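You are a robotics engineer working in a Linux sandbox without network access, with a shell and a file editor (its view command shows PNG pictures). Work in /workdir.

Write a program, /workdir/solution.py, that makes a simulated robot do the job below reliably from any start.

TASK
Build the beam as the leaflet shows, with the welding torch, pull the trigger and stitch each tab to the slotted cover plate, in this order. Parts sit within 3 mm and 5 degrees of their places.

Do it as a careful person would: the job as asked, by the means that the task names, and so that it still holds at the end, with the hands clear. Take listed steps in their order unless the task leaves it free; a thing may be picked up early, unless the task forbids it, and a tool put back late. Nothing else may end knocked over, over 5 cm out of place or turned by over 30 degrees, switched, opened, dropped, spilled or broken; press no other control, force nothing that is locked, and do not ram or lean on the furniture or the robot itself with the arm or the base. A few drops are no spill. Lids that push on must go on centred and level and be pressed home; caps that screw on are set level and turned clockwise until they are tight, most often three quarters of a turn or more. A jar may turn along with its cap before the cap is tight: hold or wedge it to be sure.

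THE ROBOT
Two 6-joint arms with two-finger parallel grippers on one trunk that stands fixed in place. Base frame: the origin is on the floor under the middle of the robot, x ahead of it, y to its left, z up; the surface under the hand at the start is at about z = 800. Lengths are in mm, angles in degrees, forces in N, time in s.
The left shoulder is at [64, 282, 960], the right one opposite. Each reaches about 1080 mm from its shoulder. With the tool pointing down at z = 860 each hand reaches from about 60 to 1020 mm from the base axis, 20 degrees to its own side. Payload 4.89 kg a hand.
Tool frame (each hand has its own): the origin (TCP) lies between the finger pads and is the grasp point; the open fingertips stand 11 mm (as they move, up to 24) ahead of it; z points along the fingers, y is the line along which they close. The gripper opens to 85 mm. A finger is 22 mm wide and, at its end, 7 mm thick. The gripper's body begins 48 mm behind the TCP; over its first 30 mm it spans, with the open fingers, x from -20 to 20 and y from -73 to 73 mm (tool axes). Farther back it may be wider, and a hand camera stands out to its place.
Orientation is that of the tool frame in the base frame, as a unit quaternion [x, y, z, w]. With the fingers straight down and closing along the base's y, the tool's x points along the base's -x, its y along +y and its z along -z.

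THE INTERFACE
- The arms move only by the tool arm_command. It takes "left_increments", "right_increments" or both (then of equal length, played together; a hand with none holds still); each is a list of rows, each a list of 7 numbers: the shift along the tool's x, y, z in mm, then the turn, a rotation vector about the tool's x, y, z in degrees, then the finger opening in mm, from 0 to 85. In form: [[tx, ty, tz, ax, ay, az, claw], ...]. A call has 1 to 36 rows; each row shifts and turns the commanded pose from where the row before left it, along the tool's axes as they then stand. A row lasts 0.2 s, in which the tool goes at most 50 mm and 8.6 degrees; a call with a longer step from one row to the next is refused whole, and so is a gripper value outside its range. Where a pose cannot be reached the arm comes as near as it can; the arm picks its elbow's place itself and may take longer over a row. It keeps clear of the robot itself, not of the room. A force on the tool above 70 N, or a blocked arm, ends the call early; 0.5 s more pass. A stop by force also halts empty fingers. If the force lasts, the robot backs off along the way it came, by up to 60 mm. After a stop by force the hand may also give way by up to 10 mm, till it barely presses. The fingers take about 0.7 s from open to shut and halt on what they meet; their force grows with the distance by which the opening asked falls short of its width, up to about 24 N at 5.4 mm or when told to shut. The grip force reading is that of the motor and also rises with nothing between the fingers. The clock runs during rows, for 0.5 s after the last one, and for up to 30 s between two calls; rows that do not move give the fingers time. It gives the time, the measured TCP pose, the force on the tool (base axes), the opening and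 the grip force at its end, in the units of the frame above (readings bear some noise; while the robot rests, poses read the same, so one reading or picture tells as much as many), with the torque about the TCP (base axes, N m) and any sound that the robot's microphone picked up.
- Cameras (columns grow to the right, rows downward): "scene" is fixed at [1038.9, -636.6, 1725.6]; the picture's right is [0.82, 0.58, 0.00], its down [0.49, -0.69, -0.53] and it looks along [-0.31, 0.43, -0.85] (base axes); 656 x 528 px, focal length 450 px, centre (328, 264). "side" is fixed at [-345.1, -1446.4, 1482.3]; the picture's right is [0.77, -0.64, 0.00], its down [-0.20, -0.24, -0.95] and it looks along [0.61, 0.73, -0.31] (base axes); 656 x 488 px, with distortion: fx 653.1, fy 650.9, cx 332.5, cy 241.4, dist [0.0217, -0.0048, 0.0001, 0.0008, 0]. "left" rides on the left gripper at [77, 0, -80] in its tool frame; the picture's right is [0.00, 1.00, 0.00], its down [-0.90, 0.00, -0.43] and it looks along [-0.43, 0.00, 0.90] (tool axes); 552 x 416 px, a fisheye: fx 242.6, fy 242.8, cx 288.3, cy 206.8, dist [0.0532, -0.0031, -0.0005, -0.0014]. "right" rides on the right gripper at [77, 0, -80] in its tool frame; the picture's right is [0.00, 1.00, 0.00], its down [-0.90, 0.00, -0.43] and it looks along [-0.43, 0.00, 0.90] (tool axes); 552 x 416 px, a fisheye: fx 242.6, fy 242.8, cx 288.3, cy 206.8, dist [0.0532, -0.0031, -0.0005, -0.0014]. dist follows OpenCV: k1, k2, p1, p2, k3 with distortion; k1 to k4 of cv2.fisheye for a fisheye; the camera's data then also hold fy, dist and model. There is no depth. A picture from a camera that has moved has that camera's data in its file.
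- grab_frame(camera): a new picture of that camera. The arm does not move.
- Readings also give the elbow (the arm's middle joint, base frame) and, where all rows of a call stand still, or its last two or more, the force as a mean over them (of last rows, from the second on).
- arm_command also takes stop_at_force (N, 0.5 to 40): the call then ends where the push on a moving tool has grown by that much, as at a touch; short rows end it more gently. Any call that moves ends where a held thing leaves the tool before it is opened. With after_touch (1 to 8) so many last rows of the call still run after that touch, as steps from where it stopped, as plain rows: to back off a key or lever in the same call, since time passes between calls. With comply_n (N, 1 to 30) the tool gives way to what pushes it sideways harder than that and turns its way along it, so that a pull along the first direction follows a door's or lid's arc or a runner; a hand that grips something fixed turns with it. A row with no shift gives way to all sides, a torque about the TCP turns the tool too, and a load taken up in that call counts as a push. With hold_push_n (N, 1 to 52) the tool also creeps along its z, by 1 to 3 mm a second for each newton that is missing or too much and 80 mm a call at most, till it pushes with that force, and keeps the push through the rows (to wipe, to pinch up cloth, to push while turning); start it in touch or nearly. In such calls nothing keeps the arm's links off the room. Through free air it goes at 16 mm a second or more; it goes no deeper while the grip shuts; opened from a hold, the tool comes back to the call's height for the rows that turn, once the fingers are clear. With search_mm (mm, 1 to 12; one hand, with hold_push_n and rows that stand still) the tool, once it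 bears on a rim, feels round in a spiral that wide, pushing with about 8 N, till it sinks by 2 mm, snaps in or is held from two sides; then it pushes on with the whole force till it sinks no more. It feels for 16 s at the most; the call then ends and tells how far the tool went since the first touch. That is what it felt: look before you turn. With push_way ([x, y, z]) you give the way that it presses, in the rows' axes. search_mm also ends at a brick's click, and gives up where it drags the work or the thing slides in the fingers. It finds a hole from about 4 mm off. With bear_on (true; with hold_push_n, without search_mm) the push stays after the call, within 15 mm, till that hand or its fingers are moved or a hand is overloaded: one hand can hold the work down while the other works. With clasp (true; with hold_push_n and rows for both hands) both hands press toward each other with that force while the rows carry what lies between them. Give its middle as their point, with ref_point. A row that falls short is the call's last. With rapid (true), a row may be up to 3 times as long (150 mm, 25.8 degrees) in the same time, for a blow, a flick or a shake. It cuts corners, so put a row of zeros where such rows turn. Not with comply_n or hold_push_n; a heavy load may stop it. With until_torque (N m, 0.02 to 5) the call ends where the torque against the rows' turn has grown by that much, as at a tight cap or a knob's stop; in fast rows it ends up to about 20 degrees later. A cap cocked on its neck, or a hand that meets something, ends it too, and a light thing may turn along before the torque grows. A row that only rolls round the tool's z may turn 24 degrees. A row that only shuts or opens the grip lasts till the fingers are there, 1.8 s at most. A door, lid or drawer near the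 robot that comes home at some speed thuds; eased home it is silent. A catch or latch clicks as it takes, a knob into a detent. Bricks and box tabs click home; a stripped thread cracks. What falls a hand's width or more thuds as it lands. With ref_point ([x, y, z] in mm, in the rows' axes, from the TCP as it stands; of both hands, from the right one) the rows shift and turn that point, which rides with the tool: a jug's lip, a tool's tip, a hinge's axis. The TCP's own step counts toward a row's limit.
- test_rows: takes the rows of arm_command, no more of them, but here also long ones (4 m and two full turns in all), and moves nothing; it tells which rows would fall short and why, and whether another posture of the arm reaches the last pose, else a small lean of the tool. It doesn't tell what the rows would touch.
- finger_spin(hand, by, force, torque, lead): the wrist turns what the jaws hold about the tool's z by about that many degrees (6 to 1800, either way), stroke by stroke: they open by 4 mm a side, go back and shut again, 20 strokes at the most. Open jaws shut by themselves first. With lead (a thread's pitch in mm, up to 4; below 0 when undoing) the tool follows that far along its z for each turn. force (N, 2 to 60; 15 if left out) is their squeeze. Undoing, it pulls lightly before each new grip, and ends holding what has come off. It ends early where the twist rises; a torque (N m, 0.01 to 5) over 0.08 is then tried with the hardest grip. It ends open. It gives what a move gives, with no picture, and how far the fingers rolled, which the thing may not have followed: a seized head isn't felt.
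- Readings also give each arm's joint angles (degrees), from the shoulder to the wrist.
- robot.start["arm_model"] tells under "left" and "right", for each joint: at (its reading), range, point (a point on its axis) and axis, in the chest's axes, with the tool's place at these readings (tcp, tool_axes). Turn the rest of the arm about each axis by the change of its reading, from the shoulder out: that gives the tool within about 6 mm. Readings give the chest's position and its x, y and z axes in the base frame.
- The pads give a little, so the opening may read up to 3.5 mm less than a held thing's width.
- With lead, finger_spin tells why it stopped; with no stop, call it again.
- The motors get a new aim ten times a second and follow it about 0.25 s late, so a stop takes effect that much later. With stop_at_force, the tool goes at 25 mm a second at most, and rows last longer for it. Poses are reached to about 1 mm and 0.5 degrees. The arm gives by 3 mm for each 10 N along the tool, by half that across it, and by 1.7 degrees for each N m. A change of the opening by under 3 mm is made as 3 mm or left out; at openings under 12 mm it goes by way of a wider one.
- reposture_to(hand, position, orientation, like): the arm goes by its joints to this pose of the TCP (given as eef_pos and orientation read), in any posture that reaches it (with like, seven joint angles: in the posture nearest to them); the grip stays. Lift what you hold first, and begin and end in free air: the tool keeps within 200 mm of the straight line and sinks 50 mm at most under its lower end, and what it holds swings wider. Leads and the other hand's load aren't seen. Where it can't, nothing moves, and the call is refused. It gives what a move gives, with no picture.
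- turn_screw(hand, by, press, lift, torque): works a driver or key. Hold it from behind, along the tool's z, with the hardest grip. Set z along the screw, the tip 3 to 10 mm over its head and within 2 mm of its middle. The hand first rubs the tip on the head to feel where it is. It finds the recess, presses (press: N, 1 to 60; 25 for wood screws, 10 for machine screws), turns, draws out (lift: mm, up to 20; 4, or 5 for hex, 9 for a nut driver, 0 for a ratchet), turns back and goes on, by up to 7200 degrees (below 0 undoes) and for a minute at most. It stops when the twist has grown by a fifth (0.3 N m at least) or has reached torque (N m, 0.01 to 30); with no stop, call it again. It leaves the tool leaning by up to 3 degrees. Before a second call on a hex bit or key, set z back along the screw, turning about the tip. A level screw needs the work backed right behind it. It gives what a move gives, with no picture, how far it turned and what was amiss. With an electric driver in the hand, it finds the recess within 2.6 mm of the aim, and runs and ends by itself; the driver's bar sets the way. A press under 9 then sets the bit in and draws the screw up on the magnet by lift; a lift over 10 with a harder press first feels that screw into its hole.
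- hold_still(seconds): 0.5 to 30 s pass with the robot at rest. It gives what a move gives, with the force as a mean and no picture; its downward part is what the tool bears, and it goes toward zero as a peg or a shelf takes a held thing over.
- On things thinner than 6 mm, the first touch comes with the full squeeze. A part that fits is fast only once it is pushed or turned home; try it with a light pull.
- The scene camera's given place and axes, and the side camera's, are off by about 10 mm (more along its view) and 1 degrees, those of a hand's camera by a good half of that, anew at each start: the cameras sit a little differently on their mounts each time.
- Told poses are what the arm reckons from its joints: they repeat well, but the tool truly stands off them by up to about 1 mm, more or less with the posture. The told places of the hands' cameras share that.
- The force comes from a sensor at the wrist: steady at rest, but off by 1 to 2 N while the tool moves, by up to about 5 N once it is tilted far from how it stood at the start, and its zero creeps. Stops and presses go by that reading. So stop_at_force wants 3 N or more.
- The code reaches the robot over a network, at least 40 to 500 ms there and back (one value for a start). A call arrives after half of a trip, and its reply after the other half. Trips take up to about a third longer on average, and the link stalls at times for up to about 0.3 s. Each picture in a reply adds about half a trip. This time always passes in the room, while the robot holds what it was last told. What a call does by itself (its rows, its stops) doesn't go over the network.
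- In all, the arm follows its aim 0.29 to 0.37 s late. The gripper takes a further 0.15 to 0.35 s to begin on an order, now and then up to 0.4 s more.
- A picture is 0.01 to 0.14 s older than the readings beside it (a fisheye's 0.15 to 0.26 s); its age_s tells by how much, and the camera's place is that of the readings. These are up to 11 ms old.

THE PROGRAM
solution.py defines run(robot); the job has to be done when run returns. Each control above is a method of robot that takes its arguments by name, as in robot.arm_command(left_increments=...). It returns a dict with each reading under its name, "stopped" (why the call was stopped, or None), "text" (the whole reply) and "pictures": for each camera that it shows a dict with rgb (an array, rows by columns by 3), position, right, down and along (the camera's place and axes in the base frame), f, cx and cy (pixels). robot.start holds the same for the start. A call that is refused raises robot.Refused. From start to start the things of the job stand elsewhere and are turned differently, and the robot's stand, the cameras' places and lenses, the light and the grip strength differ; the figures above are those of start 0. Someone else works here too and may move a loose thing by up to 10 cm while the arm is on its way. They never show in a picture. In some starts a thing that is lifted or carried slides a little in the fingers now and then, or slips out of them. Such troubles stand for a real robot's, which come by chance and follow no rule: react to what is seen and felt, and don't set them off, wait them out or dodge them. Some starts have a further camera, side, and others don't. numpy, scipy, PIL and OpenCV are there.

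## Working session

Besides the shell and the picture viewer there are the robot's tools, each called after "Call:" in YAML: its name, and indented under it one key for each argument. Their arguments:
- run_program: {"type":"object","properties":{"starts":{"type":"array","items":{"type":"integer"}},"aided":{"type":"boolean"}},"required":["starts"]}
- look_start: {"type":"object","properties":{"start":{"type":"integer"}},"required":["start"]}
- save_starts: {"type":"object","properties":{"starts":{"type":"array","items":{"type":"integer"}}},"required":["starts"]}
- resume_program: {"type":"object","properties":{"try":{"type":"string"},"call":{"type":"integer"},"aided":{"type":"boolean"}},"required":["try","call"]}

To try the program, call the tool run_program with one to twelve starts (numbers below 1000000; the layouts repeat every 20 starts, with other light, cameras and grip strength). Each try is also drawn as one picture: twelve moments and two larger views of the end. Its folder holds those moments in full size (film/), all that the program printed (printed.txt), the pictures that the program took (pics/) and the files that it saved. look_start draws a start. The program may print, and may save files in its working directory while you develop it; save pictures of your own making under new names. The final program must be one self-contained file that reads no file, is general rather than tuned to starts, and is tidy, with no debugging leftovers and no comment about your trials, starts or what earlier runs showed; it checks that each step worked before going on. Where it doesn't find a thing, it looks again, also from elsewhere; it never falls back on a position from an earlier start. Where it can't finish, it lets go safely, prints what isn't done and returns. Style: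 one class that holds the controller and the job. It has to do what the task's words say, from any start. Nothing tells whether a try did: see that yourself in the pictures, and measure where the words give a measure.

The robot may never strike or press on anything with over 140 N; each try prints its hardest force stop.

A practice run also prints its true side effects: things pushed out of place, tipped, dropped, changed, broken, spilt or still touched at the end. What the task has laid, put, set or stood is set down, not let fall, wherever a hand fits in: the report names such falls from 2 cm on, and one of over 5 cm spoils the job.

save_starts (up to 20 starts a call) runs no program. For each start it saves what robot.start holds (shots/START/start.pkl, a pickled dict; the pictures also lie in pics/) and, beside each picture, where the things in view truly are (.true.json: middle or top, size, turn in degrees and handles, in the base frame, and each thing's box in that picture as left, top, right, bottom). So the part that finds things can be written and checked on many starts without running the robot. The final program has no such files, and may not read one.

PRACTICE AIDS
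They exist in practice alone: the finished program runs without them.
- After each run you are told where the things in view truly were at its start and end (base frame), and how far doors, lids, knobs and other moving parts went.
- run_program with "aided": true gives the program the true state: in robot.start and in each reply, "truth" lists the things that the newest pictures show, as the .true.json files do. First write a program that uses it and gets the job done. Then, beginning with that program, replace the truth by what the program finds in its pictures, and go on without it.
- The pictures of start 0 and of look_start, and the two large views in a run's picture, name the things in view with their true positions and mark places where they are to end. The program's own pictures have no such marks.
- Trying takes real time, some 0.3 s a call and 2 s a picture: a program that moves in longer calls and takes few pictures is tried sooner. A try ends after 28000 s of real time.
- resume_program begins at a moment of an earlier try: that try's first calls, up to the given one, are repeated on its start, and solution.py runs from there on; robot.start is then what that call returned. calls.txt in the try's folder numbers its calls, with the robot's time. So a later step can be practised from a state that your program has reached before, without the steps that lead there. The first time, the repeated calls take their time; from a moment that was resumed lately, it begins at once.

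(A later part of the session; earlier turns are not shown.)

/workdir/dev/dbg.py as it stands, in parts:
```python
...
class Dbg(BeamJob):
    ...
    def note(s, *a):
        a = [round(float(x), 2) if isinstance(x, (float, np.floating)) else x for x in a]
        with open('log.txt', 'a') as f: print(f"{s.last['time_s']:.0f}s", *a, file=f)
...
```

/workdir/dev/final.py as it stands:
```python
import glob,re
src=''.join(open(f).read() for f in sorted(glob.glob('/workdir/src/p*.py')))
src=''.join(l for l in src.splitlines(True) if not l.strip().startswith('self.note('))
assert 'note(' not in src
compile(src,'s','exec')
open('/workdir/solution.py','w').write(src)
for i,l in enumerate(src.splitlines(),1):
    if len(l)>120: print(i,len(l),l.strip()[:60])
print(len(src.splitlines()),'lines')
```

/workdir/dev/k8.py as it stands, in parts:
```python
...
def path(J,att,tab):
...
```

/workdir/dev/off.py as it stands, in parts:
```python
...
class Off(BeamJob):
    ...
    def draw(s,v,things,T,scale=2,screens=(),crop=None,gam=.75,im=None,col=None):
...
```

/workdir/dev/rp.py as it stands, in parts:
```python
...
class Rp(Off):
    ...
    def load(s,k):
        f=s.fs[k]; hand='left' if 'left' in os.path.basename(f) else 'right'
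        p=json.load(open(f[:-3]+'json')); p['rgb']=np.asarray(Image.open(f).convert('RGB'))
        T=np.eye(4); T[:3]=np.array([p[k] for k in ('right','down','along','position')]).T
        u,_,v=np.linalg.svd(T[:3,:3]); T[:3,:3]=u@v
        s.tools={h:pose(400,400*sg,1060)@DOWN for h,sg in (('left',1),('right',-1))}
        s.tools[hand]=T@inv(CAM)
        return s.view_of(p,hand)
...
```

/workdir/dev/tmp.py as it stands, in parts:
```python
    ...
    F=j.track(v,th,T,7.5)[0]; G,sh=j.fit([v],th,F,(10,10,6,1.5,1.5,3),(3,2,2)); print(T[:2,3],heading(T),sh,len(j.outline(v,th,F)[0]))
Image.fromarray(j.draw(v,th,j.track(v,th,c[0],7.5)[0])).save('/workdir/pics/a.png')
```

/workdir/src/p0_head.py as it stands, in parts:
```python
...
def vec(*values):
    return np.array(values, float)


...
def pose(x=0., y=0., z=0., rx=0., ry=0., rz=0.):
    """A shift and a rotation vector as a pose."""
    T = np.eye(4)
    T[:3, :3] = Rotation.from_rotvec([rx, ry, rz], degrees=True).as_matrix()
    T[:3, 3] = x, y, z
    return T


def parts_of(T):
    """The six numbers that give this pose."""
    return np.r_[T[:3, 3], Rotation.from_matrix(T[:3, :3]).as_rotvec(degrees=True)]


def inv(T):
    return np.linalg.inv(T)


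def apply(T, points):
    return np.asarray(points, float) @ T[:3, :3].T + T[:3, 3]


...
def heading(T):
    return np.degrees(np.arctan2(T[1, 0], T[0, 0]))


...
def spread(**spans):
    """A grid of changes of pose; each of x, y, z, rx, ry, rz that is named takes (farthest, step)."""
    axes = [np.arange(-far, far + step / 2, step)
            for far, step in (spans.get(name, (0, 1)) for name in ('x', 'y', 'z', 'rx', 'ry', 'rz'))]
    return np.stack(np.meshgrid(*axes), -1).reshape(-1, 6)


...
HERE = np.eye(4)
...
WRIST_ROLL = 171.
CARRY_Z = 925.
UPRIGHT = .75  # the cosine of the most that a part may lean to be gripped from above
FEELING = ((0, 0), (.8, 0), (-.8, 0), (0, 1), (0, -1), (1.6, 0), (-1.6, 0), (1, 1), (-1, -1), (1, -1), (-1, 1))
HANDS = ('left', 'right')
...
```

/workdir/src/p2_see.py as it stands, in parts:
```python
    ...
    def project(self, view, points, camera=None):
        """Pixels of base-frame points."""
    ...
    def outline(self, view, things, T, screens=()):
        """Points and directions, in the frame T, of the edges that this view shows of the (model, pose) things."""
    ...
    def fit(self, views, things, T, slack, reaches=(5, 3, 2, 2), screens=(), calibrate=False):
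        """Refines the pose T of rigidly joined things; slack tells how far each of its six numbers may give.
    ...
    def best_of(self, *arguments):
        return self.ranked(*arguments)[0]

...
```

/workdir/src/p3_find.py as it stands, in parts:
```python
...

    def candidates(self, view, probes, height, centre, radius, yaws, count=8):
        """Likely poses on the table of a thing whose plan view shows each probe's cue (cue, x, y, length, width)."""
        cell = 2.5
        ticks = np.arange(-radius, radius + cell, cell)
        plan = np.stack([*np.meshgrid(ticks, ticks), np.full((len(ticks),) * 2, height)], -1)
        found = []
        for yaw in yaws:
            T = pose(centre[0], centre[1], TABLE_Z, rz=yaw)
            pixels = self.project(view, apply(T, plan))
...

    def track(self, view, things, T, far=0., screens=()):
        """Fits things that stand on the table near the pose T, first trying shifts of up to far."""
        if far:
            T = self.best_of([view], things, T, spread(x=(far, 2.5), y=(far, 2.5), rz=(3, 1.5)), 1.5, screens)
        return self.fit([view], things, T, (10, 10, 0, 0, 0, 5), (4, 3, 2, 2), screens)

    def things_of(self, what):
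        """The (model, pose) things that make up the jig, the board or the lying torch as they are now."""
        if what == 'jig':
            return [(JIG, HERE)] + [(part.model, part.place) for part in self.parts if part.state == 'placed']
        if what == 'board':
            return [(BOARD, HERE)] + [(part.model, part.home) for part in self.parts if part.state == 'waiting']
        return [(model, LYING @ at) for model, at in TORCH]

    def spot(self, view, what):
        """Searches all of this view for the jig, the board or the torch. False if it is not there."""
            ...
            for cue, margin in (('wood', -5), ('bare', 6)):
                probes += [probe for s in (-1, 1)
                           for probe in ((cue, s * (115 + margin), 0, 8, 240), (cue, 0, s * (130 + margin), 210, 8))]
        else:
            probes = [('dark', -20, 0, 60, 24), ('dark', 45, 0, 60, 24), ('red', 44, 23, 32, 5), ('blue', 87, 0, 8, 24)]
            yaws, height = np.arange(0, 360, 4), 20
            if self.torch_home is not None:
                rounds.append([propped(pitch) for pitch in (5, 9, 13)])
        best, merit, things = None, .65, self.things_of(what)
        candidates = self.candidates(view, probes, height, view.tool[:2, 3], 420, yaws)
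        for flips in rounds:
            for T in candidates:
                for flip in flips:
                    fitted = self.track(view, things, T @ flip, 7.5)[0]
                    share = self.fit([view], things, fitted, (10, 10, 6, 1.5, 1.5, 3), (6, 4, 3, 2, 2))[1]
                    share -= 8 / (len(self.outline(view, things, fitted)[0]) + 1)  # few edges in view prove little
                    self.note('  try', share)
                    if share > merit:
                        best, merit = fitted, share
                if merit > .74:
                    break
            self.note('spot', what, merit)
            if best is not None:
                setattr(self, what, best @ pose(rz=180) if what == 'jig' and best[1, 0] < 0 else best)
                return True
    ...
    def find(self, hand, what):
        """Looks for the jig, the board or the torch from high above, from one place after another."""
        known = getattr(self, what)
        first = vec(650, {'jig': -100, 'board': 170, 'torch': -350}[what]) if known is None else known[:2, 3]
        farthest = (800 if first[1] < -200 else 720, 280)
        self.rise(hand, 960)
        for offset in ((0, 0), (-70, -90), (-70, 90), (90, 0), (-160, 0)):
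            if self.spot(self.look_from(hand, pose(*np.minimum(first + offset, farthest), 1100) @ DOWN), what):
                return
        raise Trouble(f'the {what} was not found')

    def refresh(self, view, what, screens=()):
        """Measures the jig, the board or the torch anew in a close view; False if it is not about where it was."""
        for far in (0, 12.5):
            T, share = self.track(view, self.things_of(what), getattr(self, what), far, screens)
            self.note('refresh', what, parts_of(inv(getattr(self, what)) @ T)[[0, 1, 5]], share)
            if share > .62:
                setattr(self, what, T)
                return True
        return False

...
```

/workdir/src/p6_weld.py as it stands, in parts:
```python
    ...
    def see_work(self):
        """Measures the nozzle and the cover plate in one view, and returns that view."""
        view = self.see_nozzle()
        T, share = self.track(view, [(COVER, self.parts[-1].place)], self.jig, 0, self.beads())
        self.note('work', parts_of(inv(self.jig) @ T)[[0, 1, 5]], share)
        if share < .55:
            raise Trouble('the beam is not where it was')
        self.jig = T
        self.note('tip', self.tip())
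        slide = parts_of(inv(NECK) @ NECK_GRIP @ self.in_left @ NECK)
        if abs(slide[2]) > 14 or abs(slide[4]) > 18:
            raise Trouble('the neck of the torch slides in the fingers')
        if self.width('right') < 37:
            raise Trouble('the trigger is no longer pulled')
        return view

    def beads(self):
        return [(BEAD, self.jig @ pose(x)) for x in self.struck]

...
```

```bash
cd /workdir && grep -n "self.track(\|def track\|for far in\|count=8" src/*.py && python - <<'E'
p='/workdir/src/p3_find.py'; s=open(p).read()
s=s.replace("yaws, count=8):","yaws, count=16):")
s=s.replace('''    def track(self, view, things, T, far=0., screens=()):
        """Fits things that stand on the table near the pose T, first trying shifts of up to far."""
        if far:
            T = self.best_of([view], things, T, spread(x=(far, 2.5), y=(far, 2.5), rz=(3, 1.5)), 1.5, screens)
''','''    def track(self, view, things, T, rough, screens=()):
        """Fits things that stand on the table near the pose T; if that is rough, shifts and turns are tried first."""
        if rough:
            T = self.best_of([view], things, T, spread(x=(12.5, 2.5), y=(12.5, 2.5), rz=(7.5, 1.5)), 1.5, screens)
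''')
s=s.replace("self.track(view, things, T @ flip, 7.5)","self.track(view, things, T @ flip, True)")
s=s.replace("for far in (0, 12.5):","for rough in (False, True):").replace("getattr(self, what), far, screens)","getattr(self, what), rough, screens)")
open(p,'w').write(s)
p='/workdir/src/p6_weld.py'; s=open(p).read()
s=s.replace("self.jig, 0, self.beads())","self.jig, False, self.beads())")
open(p,'w').write(s)
E
diff -r src src_bak_092; cat > dev/rp5.py <<'E'
exec(open('/workdir/dev/rp.py').read())
S=[o for p in (0,1) for o in pickle.load(open(f'/workdir/dev/finds{p}.pkl','rb'))]
part=int(sys.argv[1]); cf=f'/workdir/dev/cands{part}.pkl'
cache=pickle.load(open(cf,'rb')) if os.path.exists(cf) else {}
class Stop(Exception): pass
for d,k,what,mount,T in S[part::2]:
    j=Rp(d); j.mount=mount; v=j.load(k); oc=j.candidates
    if T is None: print(what,os.path.basename(d),k,'NONE',v.tool[:3,3],flush=True); continue
    if (d,k) not in cache:
        def c(*a,**kw): cache[d,k]=oc(*a,count=40); raise Stop
        j.candidates=c
        try: j.spot(v,what)
        except Stop: pass
    th=j.things_of(what); true=[0];false=[0]; first=None; t0=time.process_time()
    for C in cache[d,k][:16]:
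        for flip in ([HERE,pose(rz=180)] if what=='board' else [HERE]):
            F=j.track(v,th,C@flip,True)[0]
            m=j.fit([v],th,F,(10,10,6,1.5,1.5,3),(6,4,3,2,2))[1]-8/(len(j.outline(v,th,F)[0])+1)
            e=parts_of(inv(T)@F)
            if what=='jig': e[5]=(e[5]+90)%180-90
            ok=np.linalg.norm(e[:2])<12 and abs(e[5])<4
            (true if ok else false).append(m)
        if first is None and max(true+false)>.74: first=max(true)>max(false)
    print(what,os.path.basename(d),k,'%.2f %.2f'%(max(true),max(false)),first,'%.1f'%(time.process_time()-t0),flush=True)
pickle.dump(cache,open(cf,'wb'))
E
export OMP_NUM_THREADS=1; (python dev/rp5.py 0 > /tmp/j0.txt & python dev/rp5.py 1 > /tmp/j1.txt; wait); wc -l /tmp/j0.txt /tmp/j1.txt
```

```text
src/p3_find.py:4:    def candidates(self, view, probes, height, centre, radius, yaws, count=8):
src/p3_find.py:43:    def track(self, view, things, T, far=0., screens=()):
src/p3_find.py:78:                    fitted = self.track(view, things, T @ flip, 7.5)[0]
src/p3_find.py:105:        for far in (0, 12.5):
src/p3_find.py:106:            T, share = self.track(view, self.things_of(what), getattr(self, what), far, screens)
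src/p6_weld.py:22:        T, share = self.track(view, [(COVER, self.parts[-1].place)], self.jig, 0, self.beads())
diff -r src/p3_find.py src_bak_092/p3_find.py
4c4
<     def candidates(self, view, probes, height, centre, radius, yaws, count=16):
---
>     def candidates(self, view, probes, height, centre, radius, yaws, count=8):
43,46c43,46
<     def track(self, view, things, T, rough, screens=()):
<         """Fits things that stand on the table near the pose T; if that is rough, shifts and turns are tried first."""
<         if rough:
<             T = self.best_of([view], things, T, spread(x=(12.5, 2.5), y=(12.5, 2.5), rz=(7.5, 1.5)), 1.5, screens)
---
>     def track(self, view, things, T, far=0., screens=()):
>         """Fits things that stand on the table near the pose T, first trying shifts of up to far."""
>         if far:
>             T = self.best_of([view], things, T, spread(x=(far, 2.5), y=(far, 2.5), rz=(3, 1.5)), 1.5, screens)
78,79c78,79
<                     fitted = self.track(view, things, T @ flip, True)[0]
<                     share = self.fit([view], things, fitted, (10, 10, 6, 1.5, 1.5, 3), (6, 4, 3, 2, 2))[1]
---
>                     fitted = self.track(view, things, T @ flip, 7.5)[0]
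>                     share = self.fit([view], things, fitted, (10, 10, 6, 1.5, 1.5, 3), (3, 2, 2))[1]
105,106c105,106
<         for rough in (False, True):
<             T, share = self.track(view, self.things_of(what), getattr(self, what), rough, screens)
---
>         for far in (0, 12.5):
>             T, share = self.track(view, self.things_of(what), getattr(self, what), far, screens)
diff -r src/p6_weld.py src_bak_092/p6_weld.py
22c22
<         T, share = self.track(view, [(COVER, self.parts[-1].place)], self.jig, False, self.beads())
---
>         T, share = self.track(view, [(COVER, self.parts[-1].place)], self.jig, 0, self.beads())
Still running in the background as job /tmp/bash_jobs.1000/01bc884836d9 (pid 18245).
```

```bash
for i in $(seq 56); do [ -s /tmp/bash_jobs.1000/01bc884836d9/rc ] && break; sleep 10; done; wc -l /tmp/j0.txt /tmp/j1.txt; cat /tmp/bash_jobs.1000/01bc884836d9/stderr; cat /tmp/j0.txt /tmp/j1.txt > /tmp/jj; grep NONE /tmp/jj; for w in jig board torch; do echo == $w; grep "^$w" /tmp/jj | grep -v NONE | sort -k4 -n | head -6; echo; grep "^$w" /tmp/jj | grep -v NONE | sort -k5 -nr | head -5; done; echo; grep -v NONE /tmp/jj | grep -v True
```

```text
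  133 /tmp/j0.txt
  130 /tmp/j1.txt
  263 total
torch 058_start25 42 NONE [ 653.47 -350.65 1100.58]
torch 069_start45 52 NONE [ 648.64 -347.89 1101.74]
== jig
jig 072_start65 0 0.81 0.51 True 3.7
jig 091_start75 0 0.82 0.52 True 4.0
jig 058_start12 0 0.85 0.58 True 3.3
jig 074_start71 0 0.85 0.55 True 4.1
jig 064_start35 0 0.86 0.56 True 3.8
jig 069_start51 0 0.86 0.61 True 3.9

jig 091_start72 0 0.88 0.91 True 3.3
jig 069_start47 0 0.88 0.75 True 4.0
jig 064_start34 0 0.90 0.73 True 3.6
jig 072_start67 0 0.87 0.70 True 4.1
jig 091_start74 0 0.87 0.68 True 3.5
== board
board 075_start80 13 0.78 0.53 True 38.6
board 091_start60 13 0.78 0.53 True 43.5
board 091_start74 13 0.78 0.49 True 44.1
board 058_start25 13 0.79 0.54 True 40.8
board 068_start40 13 0.79 0.54 True 42.2
board 069_start45 13 0.80 0.80 True 39.6

board 071_start56 13 0.90 0.90 True 39.7
board 064_start37 13 0.91 0.90 True 45.5
board 064_start36 13 0.88 0.89 True 43.1
board 064_start31 13 0.89 0.89 True 40.8
board 091_start77 13 0.88 0.88 True 43.6
== torch
torch 075_start92 43 0.46 0.46 None 1.5
torch 091_start60 42 0.66 0.42 None 2.0
torch 075_start80 112 0.68 0.37 None 1.3
torch 069_start51 70 0.69 0.36 None 1.3
torch 075_start80 80 0.69 0.38 None 2.5
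torch 084_start90 75 0.69 0.42 None 1.4

torch 058_start12 91 0.79 0.76 True 1.4
torch 058_start12 42 0.82 0.70 True 2.0
torch 092_start110 74 0.71 0.65 None 2.0
torch 084_start86 69 0.80 0.65 True 2.3
torch 075_start92 44 0.86 0.65 True 1.7

torch 091_start54 75 0.74 0.38 None 1.1
torch 072_start62 45 0.72 0.41 None 2.2
torch 073_start70 71 0.73 0.41 None 1.7
torch 075_start80 80 0.69 0.38 None 2.5
torch 084_start90 75 0.69 0.42 None 1.4
torch 075_start92 43 0.46 0.46 None 1.5
torch 092_start102 74 0.70 0.44 None 1.1
torch 092_start108 74 0.71 0.40 None 1.2
torch 092_start110 74 0.71 0.65 None 2.0
torch 069_start51 70 0.69 0.36 None 1.3
torch 072_start65 77 0.73 0.49 None 1.7
torch 074_start71 70 0.70 0.43 None 1.4
torch 064_start38 72 0.73 0.42 None 2.0
torch 069_start50 70 0.71 0.45 None 1.4
torch 091_start60 42 0.66 0.42 None 2.0
torch 072_start62 73 0.71 0.39 None 1.7
torch 091_start74 82 0.70 0.37 None 1.6
torch 074_start76 71 0.72 0.60 None 1.2
torch 075_start80 112 0.68 0.37 None 1.3
torch 091_start84 75 0.74 0.40 None 1.5
torch 092_start100 49 0.73 0.61 None 2.2
torch 092_start108 42 0.74 0.50 None 2.1
torch 092_start110 42 0.70 0.40 None 1.8
torch 071_start53 42 0.74 0.52 None 1.3
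```

```bash
cd /workdir && for i in $(seq 50); do [ -s /tmp/bash_jobs.1000/01bc884836d9/rc ] && break; sleep 10; done; cat > dev/rp6.py <<'E'
exec(open('/workdir/dev/rp.py').read())
S={(os.path.basename(o[0]),o[1]):o for p in (0,1) for o in pickle.load(open(f'/workdir/dev/finds{p}.pkl','rb'))}
cache={}
for p in (0,1): cache.update(pickle.load(open(f'/workdir/dev/cands{p}.pkl','rb')))
ims=[]
class Stop(Exception): pass
for name,k in [('091_start72',0),('069_start47',0),('071_start56',13),('058_start12',91),('092_start110',74),('075_start92',43),('091_start60',42),('075_start80',112),('069_start51',70),('058_start25',42),('069_start45',52),('092_start105',42)]:
    d,k,what,mount,T=S[name,k]; j=Rp(d); j.mount=mount; v=j.load(k); oc=j.candidates
    if (d,k) not in cache:
        def c(*a,**kw): cache[d,k]=oc(*a,count=40); raise Stop
        j.candidates=c
        try: j.spot(v,what)
        except Stop: pass
    th=j.things_of(what); R=[]
    for i,C in enumerate(cache[d,k][:16 if what!='board' else 5]):
        for flip in ([HERE,pose(rz=180)] if what=='board' else [HERE]):
            F=j.track(v,th,C@flip,True)[0]
            G,m=j.fit([v],th,F,(10,10,6,1.5,1.5,3),(6,4,3,2,2)); m-=8/(len(j.outline(v,th,F)[0])+1)
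            R.append((m,i,F,G))
    R.sort(key=lambda r:-r[0]); print(name,k,what)
    for m,i,F,G in R[:3]: print('   %.2f'%m,i,F[:2,3],round(heading(F),1),'->',G[:3,3],round(heading(G),1))
    if what=='torch':
        im=j.draw(v,th,R[0][3],scale=3); c=j.project(v,apply(R[0][3],[[130,40,10]]))[0]*3
        im=cv2.getRectSubPix(im,(760,240),tuple(map(float,c))); cv2.putText(im,f'{name} {k} {R[0][0]:.2f}',(5,20),0,.6,(255,255,0),2); ims.append(im)
Image.fromarray(np.vstack([np.hstack((ims+[0*ims[0]])[i:i+2]) for i in range(0,len(ims),2)])).save('/workdir/pics/a.png')
E
python dev/rp6.py
```

```text
Traceback (most recent call last):
  File "/workdir/dev/rp6.py", line 4, in <module>
    for p in (0,1): cache.update(pickle.load(open(f'/workdir/dev/cands{p}.pkl','rb')))
                                             ~~~~^^^^^^^^^^^^^^^^^^^^^^^^^^^^^^^^^^^
FileNotFoundError: [Errno 2] No such file or directory: '/workdir/dev/cands0.pkl'
```

```bash
cd /workdir && for i in $(seq 45); do [ -s /tmp/bash_jobs.1000/01bc884836d9/rc ] && break; sleep 10; done; wc -l /tmp/j?.txt; ls dev/cands*; [ -f dev/cands0.pkl -a -f dev/cands1.pkl ] && python dev/rp6.py
```

```text
  167 /tmp/j0.txt
  166 /tmp/j1.txt
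  333 total
dev/cands0.pkl
dev/cands1.pkl
091_start72 0 jig
   0.91 15 [681.58   8.37] 84.6 -> [682.67   5.43 809.54] 89.9
   0.88 7 [684.53   5.57] 91.2 -> [683.49   5.57 808.63] 90.4
   0.87 0 [684.99   5.59] 90.2 -> [683.49   5.57 808.64] 90.4
069_start47 0 jig
   0.88 0 [ 639.   -136.95] 90.2 -> [ 639.36 -139.57  794.26] 90.2
   0.75 10 [881.64  15.34] 89.9 -> [882.4   15.18 796.75] 89.8
   0.60 12 [ 638.89 -112.02] 90.2 -> [ 639.1  -112.11  795.32] 90.2
071_start56 13 board
   0.90 0 [664.24 235.47] -0.1 -> [664.13 235.42 800.31] -0.1
   0.56 0 [664.31 244.35] 180.0 -> [663.68 243.11 802.52] 180.0
   0.53 2 [714.35 235.24] -0.2 -> [714.39 235.22 800.39] -0.2
058_start12 91 torch
   0.79 0 [ 881.63 -262.28] 90.0 -> [ 881.41 -262.8   799.98] 89.1
   0.76 3 [1244.81   46.1 ] -99.8 -> [1249.78   49.21  802.73] -97.8
   0.49 1 [ 891.99 -251.7 ] 96.7 -> [ 892.99 -247.98  797.07] 96.2
092_start110 74 torch
   0.71 0 [ 781.43 -362.77] 89.4 -> [ 781.35 -362.48  798.14] 88.7
   0.65 12 [1052.56  103.71] 3.4 -> [1051.84  104.55  799.78] 3.0
   0.40 2 [ 773.63 -361.98] 80.0 -> [ 774.16 -362.33  801.03] 80.9
075_start92 43 torch
   0.46 9 [ 866.75 -838.24] -0.6 -> [ 866.75 -838.52  799.81] -0.9
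   0.46 15 [ 883.61 -275.  ] 91.6 -> [ 883.77 -274.64  799.66] 91.5
   0.34 5 [ 889.87 -875.88] -97.8 -> [ 892.   -879.84  804.74] -97.7
091_start60 42 torch
   0.66 0 [ 832.76 -463.04] 89.1 -> [ 833.83 -462.43  798.56] 88.9
   0.44 1 [ 829.9  -464.79] 85.3 -> [ 830.46 -463.64  799.66] 85.3
   0.42 8 [ 812.27 -478.82] 63.0 -> [ 811.54 -478.46  797.98] 62.4
075_start80 112 torch
   0.68 0 [ 832.03 -462.7 ] 89.6 -> [ 832.36 -462.21  797.89] 89.3
   0.37 2 [ 824.04 -462.08] 80.3 -> [ 824.13 -462.49  801.73] 80.8
   0.28 1 [ 845.82 -467.84] 111.8 -> [ 846.61 -467.5   801.81] 112.4
069_start51 70 torch
   0.69 0 [ 829.71 -362.38] 89.5 -> [ 829.58 -362.49  799.8 ] 89.1
   0.36 2 [ 820.4  -361.57] 79.5 -> [ 821.5  -362.5   802.85] 81.3
   0.35 1 [ 840.25 -351.07] 96.3 -> [ 840.24 -351.19  799.38] 96.3
058_start25 42 torch
   0.60 1 [ 882.49 -463.41] 85.6 -> [ 881.29 -463.26  801.5 ] 85.7
   0.59 0 [ 887.39 -463.19] 88.8 -> [ 886.14 -463.36  798.22] 88.1
   0.50 9 [1002.64 -143.31] -123.5 -> [1003.99 -142.97  799.79] -123.4
069_start45 52 torch
   0.60 0 [ 881.89 -460.96] 89.4 -> [ 882.12 -460.92  799.9 ] 89.4
   0.49 1 [ 879.78 -462.54] 82.9 -> [ 879.31 -462.57  800.43] 82.6
   0.44 4 [ 847.67 -458.13] 46.9 -> [ 846.45 -461.42  799.4 ] 46.5
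092_start105 42 torch
   0.56 0 [ 881.01 -463.54] 88.3 -> [ 880.95 -463.5   800.1 ] 88.2
   0.56 1 [ 880.95 -463.56] 88.2 -> [ 880.91 -463.5   800.16] 88.2
   0.45 13 [1066.31 -233.13] 91.9 -> [1066.67 -233.18  799.86] 92.5
```

View /workdir/pics/a.png

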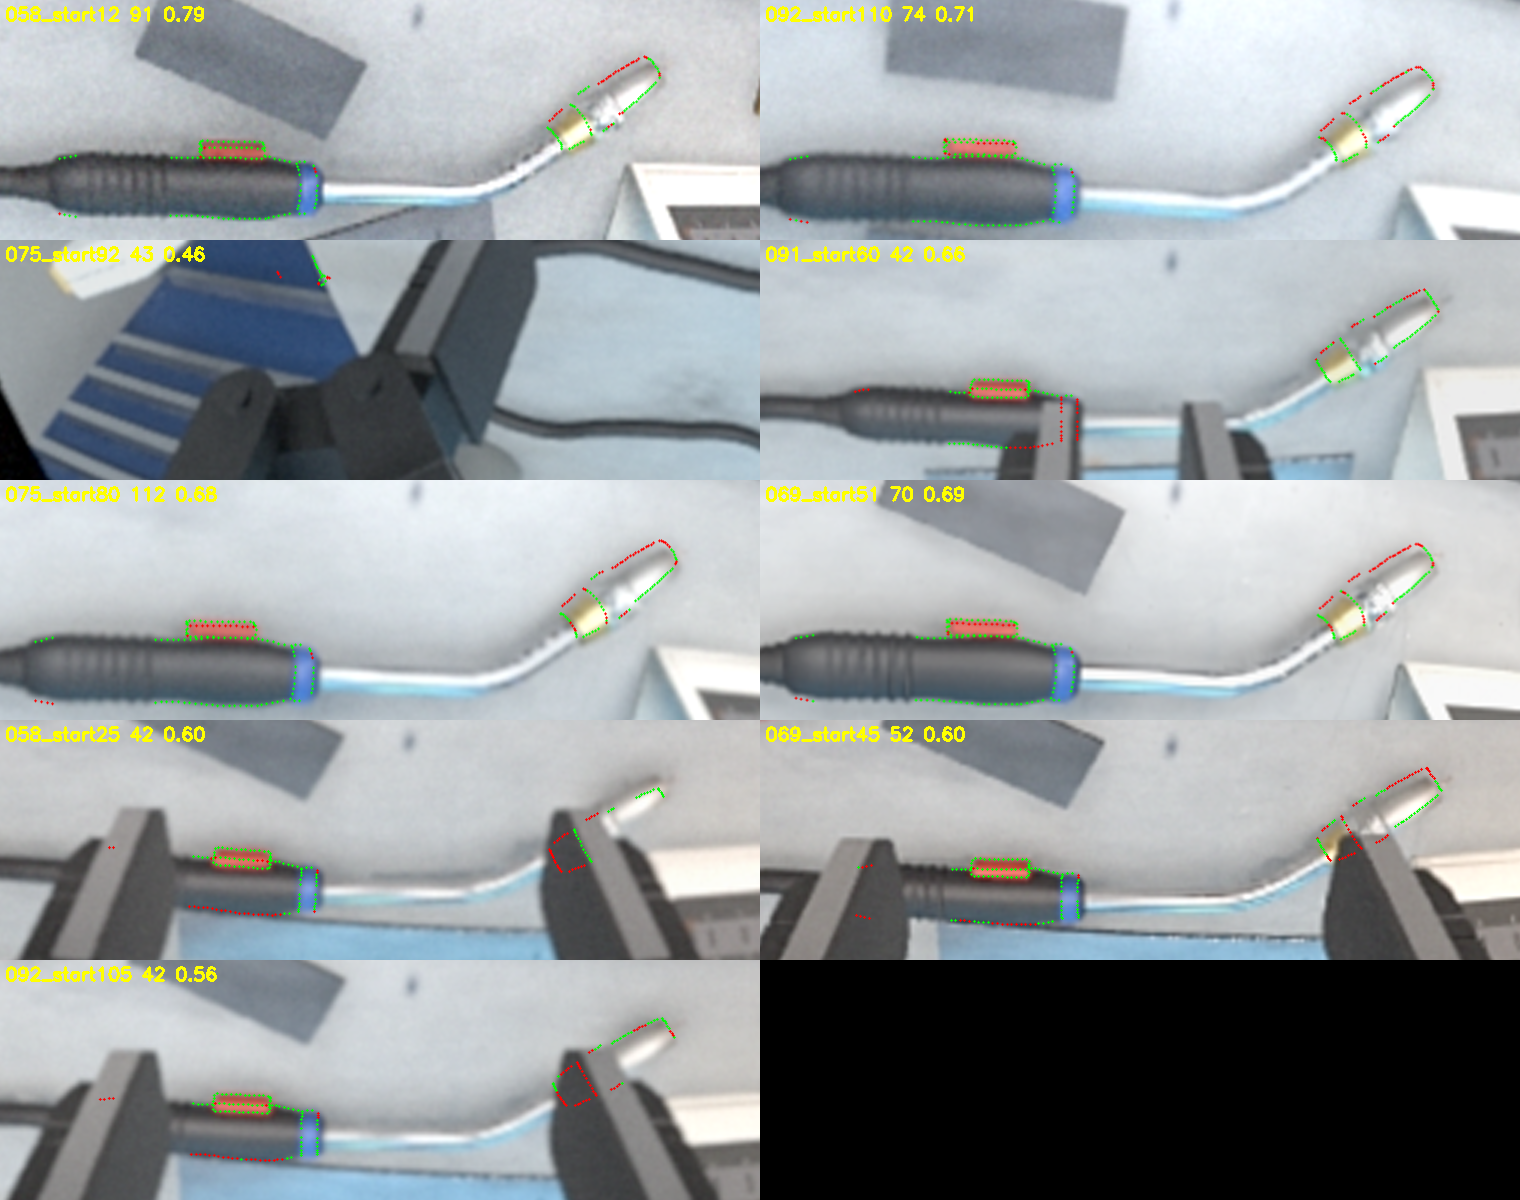

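```bash
cd /workdir; ls runs/092_start105/pics/*.png | xargs -n1 basename | sort -n | sed -n 44,52p | tr '\n' ' '; grep -h "spot torch" runs/*/log.txt | awk '{print $4}' | sort -n | uniq -c | tr '\n' ' '
```

```text
238_right.png 241_right.png 250_right.png 254_right.png 257_right.png 269_right.png 273_left.png 275_left.png 280_left.png       9 0.66       2 0.68       1 0.69       1 0.7       1 0.71       5 0.72       1 0.73       6 0.74       7 0.75       6 0.76      12 0.77       9 0.78       9 0.79       9 0.8       8 0.81       5 0.82       6 0.83       4 0.84       2 0.85       5 0.86       2 0.87       4 0.88       5 0.89       2 0.9       5 0.91       2 0.92       5 0.93      11 0.94       4 0.95       2 0.96       5 0.97       1 0.98 
```

```bash
cd /workdir && python - <<'E'
p='/workdir/src/p3_find.py'; s=open(p).read()
old=s[s.index("            for T in candidates:\n"):s.index("                    self.note('  try', share)")]
new='''            for rank, T in enumerate(candidates):
                for flip in flips:
                    fitted = self.track(view, things, T @ flip, True)[0]
                    free, share = self.fit([view], things, fitted, (10, 10, 6, 1.5, 1.5, 3), (6, 4, 3, 2, 2))
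                    fitted = fitted @ pose(*parts_of(inv(fitted) @ free) * (1, 1, 0, 0, 0, 1))
                    share -= .01 * rank + 8 / (len(self.outline(view, things, fitted)[0]) + 1)  # few edges prove little
'''
s=s.replace(old,new).replace("best, merit, things = None, .65,","best, merit, things = None, .62,")
s=s.replace("""        first = vec(650, {'jig': -100, 'board': 170, 'torch': -350}[what]) if known is None else known[:2, 3]
""","""        first = vec(*LOOKOUTS[what]) if known is None else known[:2, 3]
""")
open(p,'w').write(s)
p='/workdir/src/p0_head.py'; s=open(p).read()
s=s.replace("CARRY_Z = 925.\n","CARRY_Z = 925.\nLOOKOUTS = {'jig': (650, -100), 'board': (650, 170), 'torch': (740, -350)}  # where the hand begins to look for each\n")
open(p,'w').write(s)
E
sed -n 58,112p src/p3_find.py; cat > dev/rp7.py <<'E'
exec(open('/workdir/dev/rp.py').read())
S=[o for p in (0,1) for o in pickle.load(open(f'/workdir/dev/finds{p}.pkl','rb'))]
part=int(sys.argv[1]); cache={}
for p in (0,1): cache.update(pickle.load(open(f'/workdir/dev/cands{p}.pkl','rb')))
for d,k,what,mount,T in S[part::2]:
    if (d,k) not in cache: continue
    j=Rp(d); j.mount=mount; v=j.load(k); log=[]; j.note=lambda *a: log.append(a)
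    j.candidates=lambda *a: cache[d,k][:16]
    ok=j.spot(v,what); m=[a for a in log if a[0]=='spot'][-1][2]
    e=parts_of(inv(T)@getattr(j,what))[[0,1,5]] if ok else vec(0,0,0)
    fm=0
    if what!='board':
        # the best score with the true thing's candidates taken away
        j.candidates=lambda *a: [C if np.linalg.norm((C-T)[:2,3])>45 else pose(0,0,800) for C in cache[d,k][:16]]
        log.clear(); j.spot(v,what); fm=max(a[1] for a in log if a[0]=='  try')
    print(what,os.path.basename(d),k,ok,'%.2f %.2f %.1f %.1f'%(m,fm,np.linalg.norm(e[:2]),abs(e[2])),flush=True)
E
export OMP_NUM_THREADS=1; (python dev/rp7.py 0 > /tmp/j0.txt & python dev/rp7.py 1 > /tmp/j1.txt; wait); cat /tmp/j?.txt > /tmp/jj; wc -l /tmp/jj; grep False /tmp/jj; for w in jig board torch; do echo == $w; grep "^$w" /tmp/jj | sort -k5 -n | head -3; for c in 6 7 8; do echo; grep "^$w" /tmp/jj | sort -k$c -nr | head -3; done; done
```

```text
        """Searches all of this view for the jig, the board or the torch. False if it is not there."""
        rounds, height = [[HERE]], 10
        if what == 'jig':
            probes, yaws = self.rectangle(240, 120), np.arange(0, 180, 4)
            probes += [('dark', x, 0, 100, 100) for x in (-55, 55)] + [('red', x, 0, 25, 60) for x in (-97, 97)]
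        elif what == 'board':
            probes, yaws, rounds = self.rectangle(230, 260), np.arange(-90, 90, 4), [[HERE, pose(rz=180)]]
            for cue, margin in (('wood', -5), ('bare', 6)):
                probes += [probe for s in (-1, 1)
                           for probe in ((cue, s * (115 + margin), 0, 8, 240), (cue, 0, s * (130 + margin), 210, 8))]
        else:
            probes = [('dark', -20, 0, 60, 24), ('dark', 45, 0, 60, 24), ('red', 44, 23, 32, 5), ('blue', 87, 0, 8, 24)]
            yaws, height = np.arange(0, 360, 4), 20
            if self.torch_home is not None:
                rounds.append([propped(pitch) for pitch in (5, 9, 13)])
        best, merit, things = None, .62, self.things_of(what)
        candidates = self.candidates(view, probes, height, view.tool[:2, 3], 420, yaws)
        for flips in rounds:
            for rank, T in enumerate(candidates):
                for flip in flips:
                    fitted = self.track(view, things, T @ flip, True)[0]
                    free, share = self.fit([view], things, fitted, (10, 10, 6, 1.5, 1.5, 3), (6, 4, 3, 2, 2))
                    fitted = fitted @ pose(*parts_of(inv(fitted) @ free) * (1, 1, 0, 0, 0, 1))
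                    share -= .01 * rank + 8 / (len(self.outline(view, things, fitted)[0]) + 1)  # few edges prove little
                    self.note('  try', share)
                    if share > merit:
                        best, merit = fitted, share
                if merit > .74:
                    break
            self.note('spot', what, merit)
            if best is not None:
                setattr(self, what, best @ pose(rz=180) if what == 'jig' and best[1, 0] < 0 else best)
                return True
        return False

    def find(self, hand, what):
        """Looks for the jig, the board or the torch from high above, from one place after another."""
        known = getattr(self, what)
        first = vec(*LOOKOUTS[what]) if known is None else known[:2, 3]
        farthest = (800 if first[1] < -200 else 720, 280)
        self.rise(hand, 960)
        for offset in ((0, 0), (-70, -90), (-70, 90), (90, 0), (-160, 0)):
            if self.spot(self.look_from(hand, pose(*np.minimum(first + offset, farthest), 1100) @ DOWN), what):
                return
        raise Trouble(f'the {what} was not found')

    def refresh(self, view, what, screens=()):
        """Measures the jig, the board or the torch anew in a close view; False if it is not about where it was."""
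        for rough in (False, True):
            T, share = self.track(view, self.things_of(what), getattr(self, what), rough, screens)
            self.note('refresh', what, parts_of(inv(getattr(self, what)) @ T)[[0, 1, 5]], share)
            if share > .62:
                setattr(self, what, T)
                return True
        return False
330 /tmp/jj
torch 075_start92 43 False 0.62 0.38 0.0 0.0
== jig
jig 072_start65 0 True 0.81 0.38 0.1 0.3
jig 072_start62 0 True 0.82 0.49 2.2 0.1
jig 091_start75 0 True 0.82 0.42 1.3 0.2

jig 069_start47 0 True 0.88 0.65 2.6 0.1
jig 084_start87 0 True 0.92 0.64 3.0 0.0
jig 072_start67 0 True 0.87 0.63 0.1 0.0

jig 069_start49 0 True 0.88 0.56 4.1 0.0
jig 092_start111 0 True 0.84 0.48 4.0 0.1
jig 072_start66 0 True 0.92 0.41 3.9 0.0

jig 069_start48 0 True 0.91 0.54 2.4 0.5
jig 091_start55 0 True 0.90 0.52 0.7 0.3
jig 075_start92 0 True 0.87 0.48 2.1 0.3
== board
board 091_start74 13 True 0.76 0.00 0.2 0.0
board 091_start85 13 True 0.77 0.00 0.4 0.0
board 075_start80 13 True 0.78 0.00 0.1 0.0

board 092_start111 13 True 0.85 0.00 0.2 0.0
board 092_start110 13 True 0.89 0.00 0.1 0.0
board 092_start109 13 True 0.83 0.00 0.1 0.0

board 084_start88 13 True 0.84 0.00 1.5 0.0
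board 091_start75 13 True 0.85 0.00 0.7 0.0
board 091_start72 13 True 0.88 0.00 0.7 0.0

board 075_start92 13 True 0.86 0.00 0.5 0.1
board 073_start64 13 True 0.85 0.00 0.3 0.1
board 092_start111 13 True 0.85 0.00 0.2 0.0
== torch
torch 075_start92 43 False 0.62 0.38 0.0 0.0
torch 092_start107 42 True 0.64 0.58 7.9 1.5
torch 091_start60 42 True 0.66 0.28 1.2 0.2

torch 084_start94 42 True 0.78 0.60 1.0 0.7
torch 091_start54 42 True 0.76 0.59 1.1 0.3
torch 092_start107 42 True 0.64 0.58 7.9 1.5

torch 075_start92 42 True 0.86 0.26 8.6 1.1
torch 092_start107 42 True 0.64 0.58 7.9 1.5
torch 092_start111 44 True 0.73 0.30 5.8 0.8

torch 092_start107 42 True 0.64 0.58 7.9 1.5
torch 092_start106 74 True 0.92 0.31 0.7 1.2
torch 091_start85 50 True 0.68 0.44 1.1 1.1
```

```bash
cd /workdir && python dev/final.py && cp solution.py final_093.py && rm -rf src_bak_093 && cp -r src src_bak_093 && diff final_092.py solution.py
```

```text
1342 lines
173a174
> LOOKOUTS = {'jig': (650, -100), 'board': (650, 170), 'torch': (740, -350)}  # where the hand begins to look for each
532c533
<     def candidates(self, view, probes, height, centre, radius, yaws, count=8):
---
>     def candidates(self, view, probes, height, centre, radius, yaws, count=16):
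571,574c572,575
<     def track(self, view, things, T, far=0., screens=()):
<         """Fits things that stand on the table near the pose T, first trying shifts of up to far."""
<         if far:
<             T = self.best_of([view], things, T, spread(x=(far, 2.5), y=(far, 2.5), rz=(3, 1.5)), 1.5, screens)
---
>     def track(self, view, things, T, rough, screens=()):
>         """Fits things that stand on the table near the pose T; if that is rough, shifts and turns are tried first."""
>         if rough:
>             T = self.best_of([view], things, T, spread(x=(12.5, 2.5), y=(12.5, 2.5), rz=(7.5, 1.5)), 1.5, screens)
601c602
<         best, merit, things = None, .65, self.things_of(what)
---
>         best, merit, things = None, .62, self.things_of(what)
604c605
<             for T in candidates:
---
>             for rank, T in enumerate(candidates):
606,608c607,610
<                     fitted = self.track(view, things, T @ flip, 7.5)[0]
<                     share = self.fit([view], things, fitted, (10, 10, 6, 1.5, 1.5, 3), (3, 2, 2))[1]
<                     share -= 8 / (len(self.outline(view, things, fitted)[0]) + 1)  # few edges in view prove little
---
>                     fitted = self.track(view, things, T @ flip, True)[0]
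>                     free, share = self.fit([view], things, fitted, (10, 10, 6, 1.5, 1.5, 3), (6, 4, 3, 2, 2))
>                     fitted = fitted @ pose(*parts_of(inv(fitted) @ free) * (1, 1, 0, 0, 0, 1))
>                     share -= .01 * rank + 8 / (len(self.outline(view, things, fitted)[0]) + 1)  # few edges prove little
621c623
<         first = vec(650, {'jig': -100, 'board': 170, 'torch': -350}[what]) if known is None else known[:2, 3]
---
>         first = vec(*LOOKOUTS[what]) if known is None else known[:2, 3]
631,632c633,634
<         for far in (0, 12.5):
<             T, share = self.track(view, self.things_of(what), getattr(self, what), far, screens)
---
>         for rough in (False, True):
>             T, share = self.track(view, self.things_of(what), getattr(self, what), rough, screens)
1172c1174
<         T, share = self.track(view, [(COVER, self.parts[-1].place)], self.jig, 0, self.beads())
---
>         T, share = self.track(view, [(COVER, self.parts[-1].place)], self.jig, False, self.beads())
```

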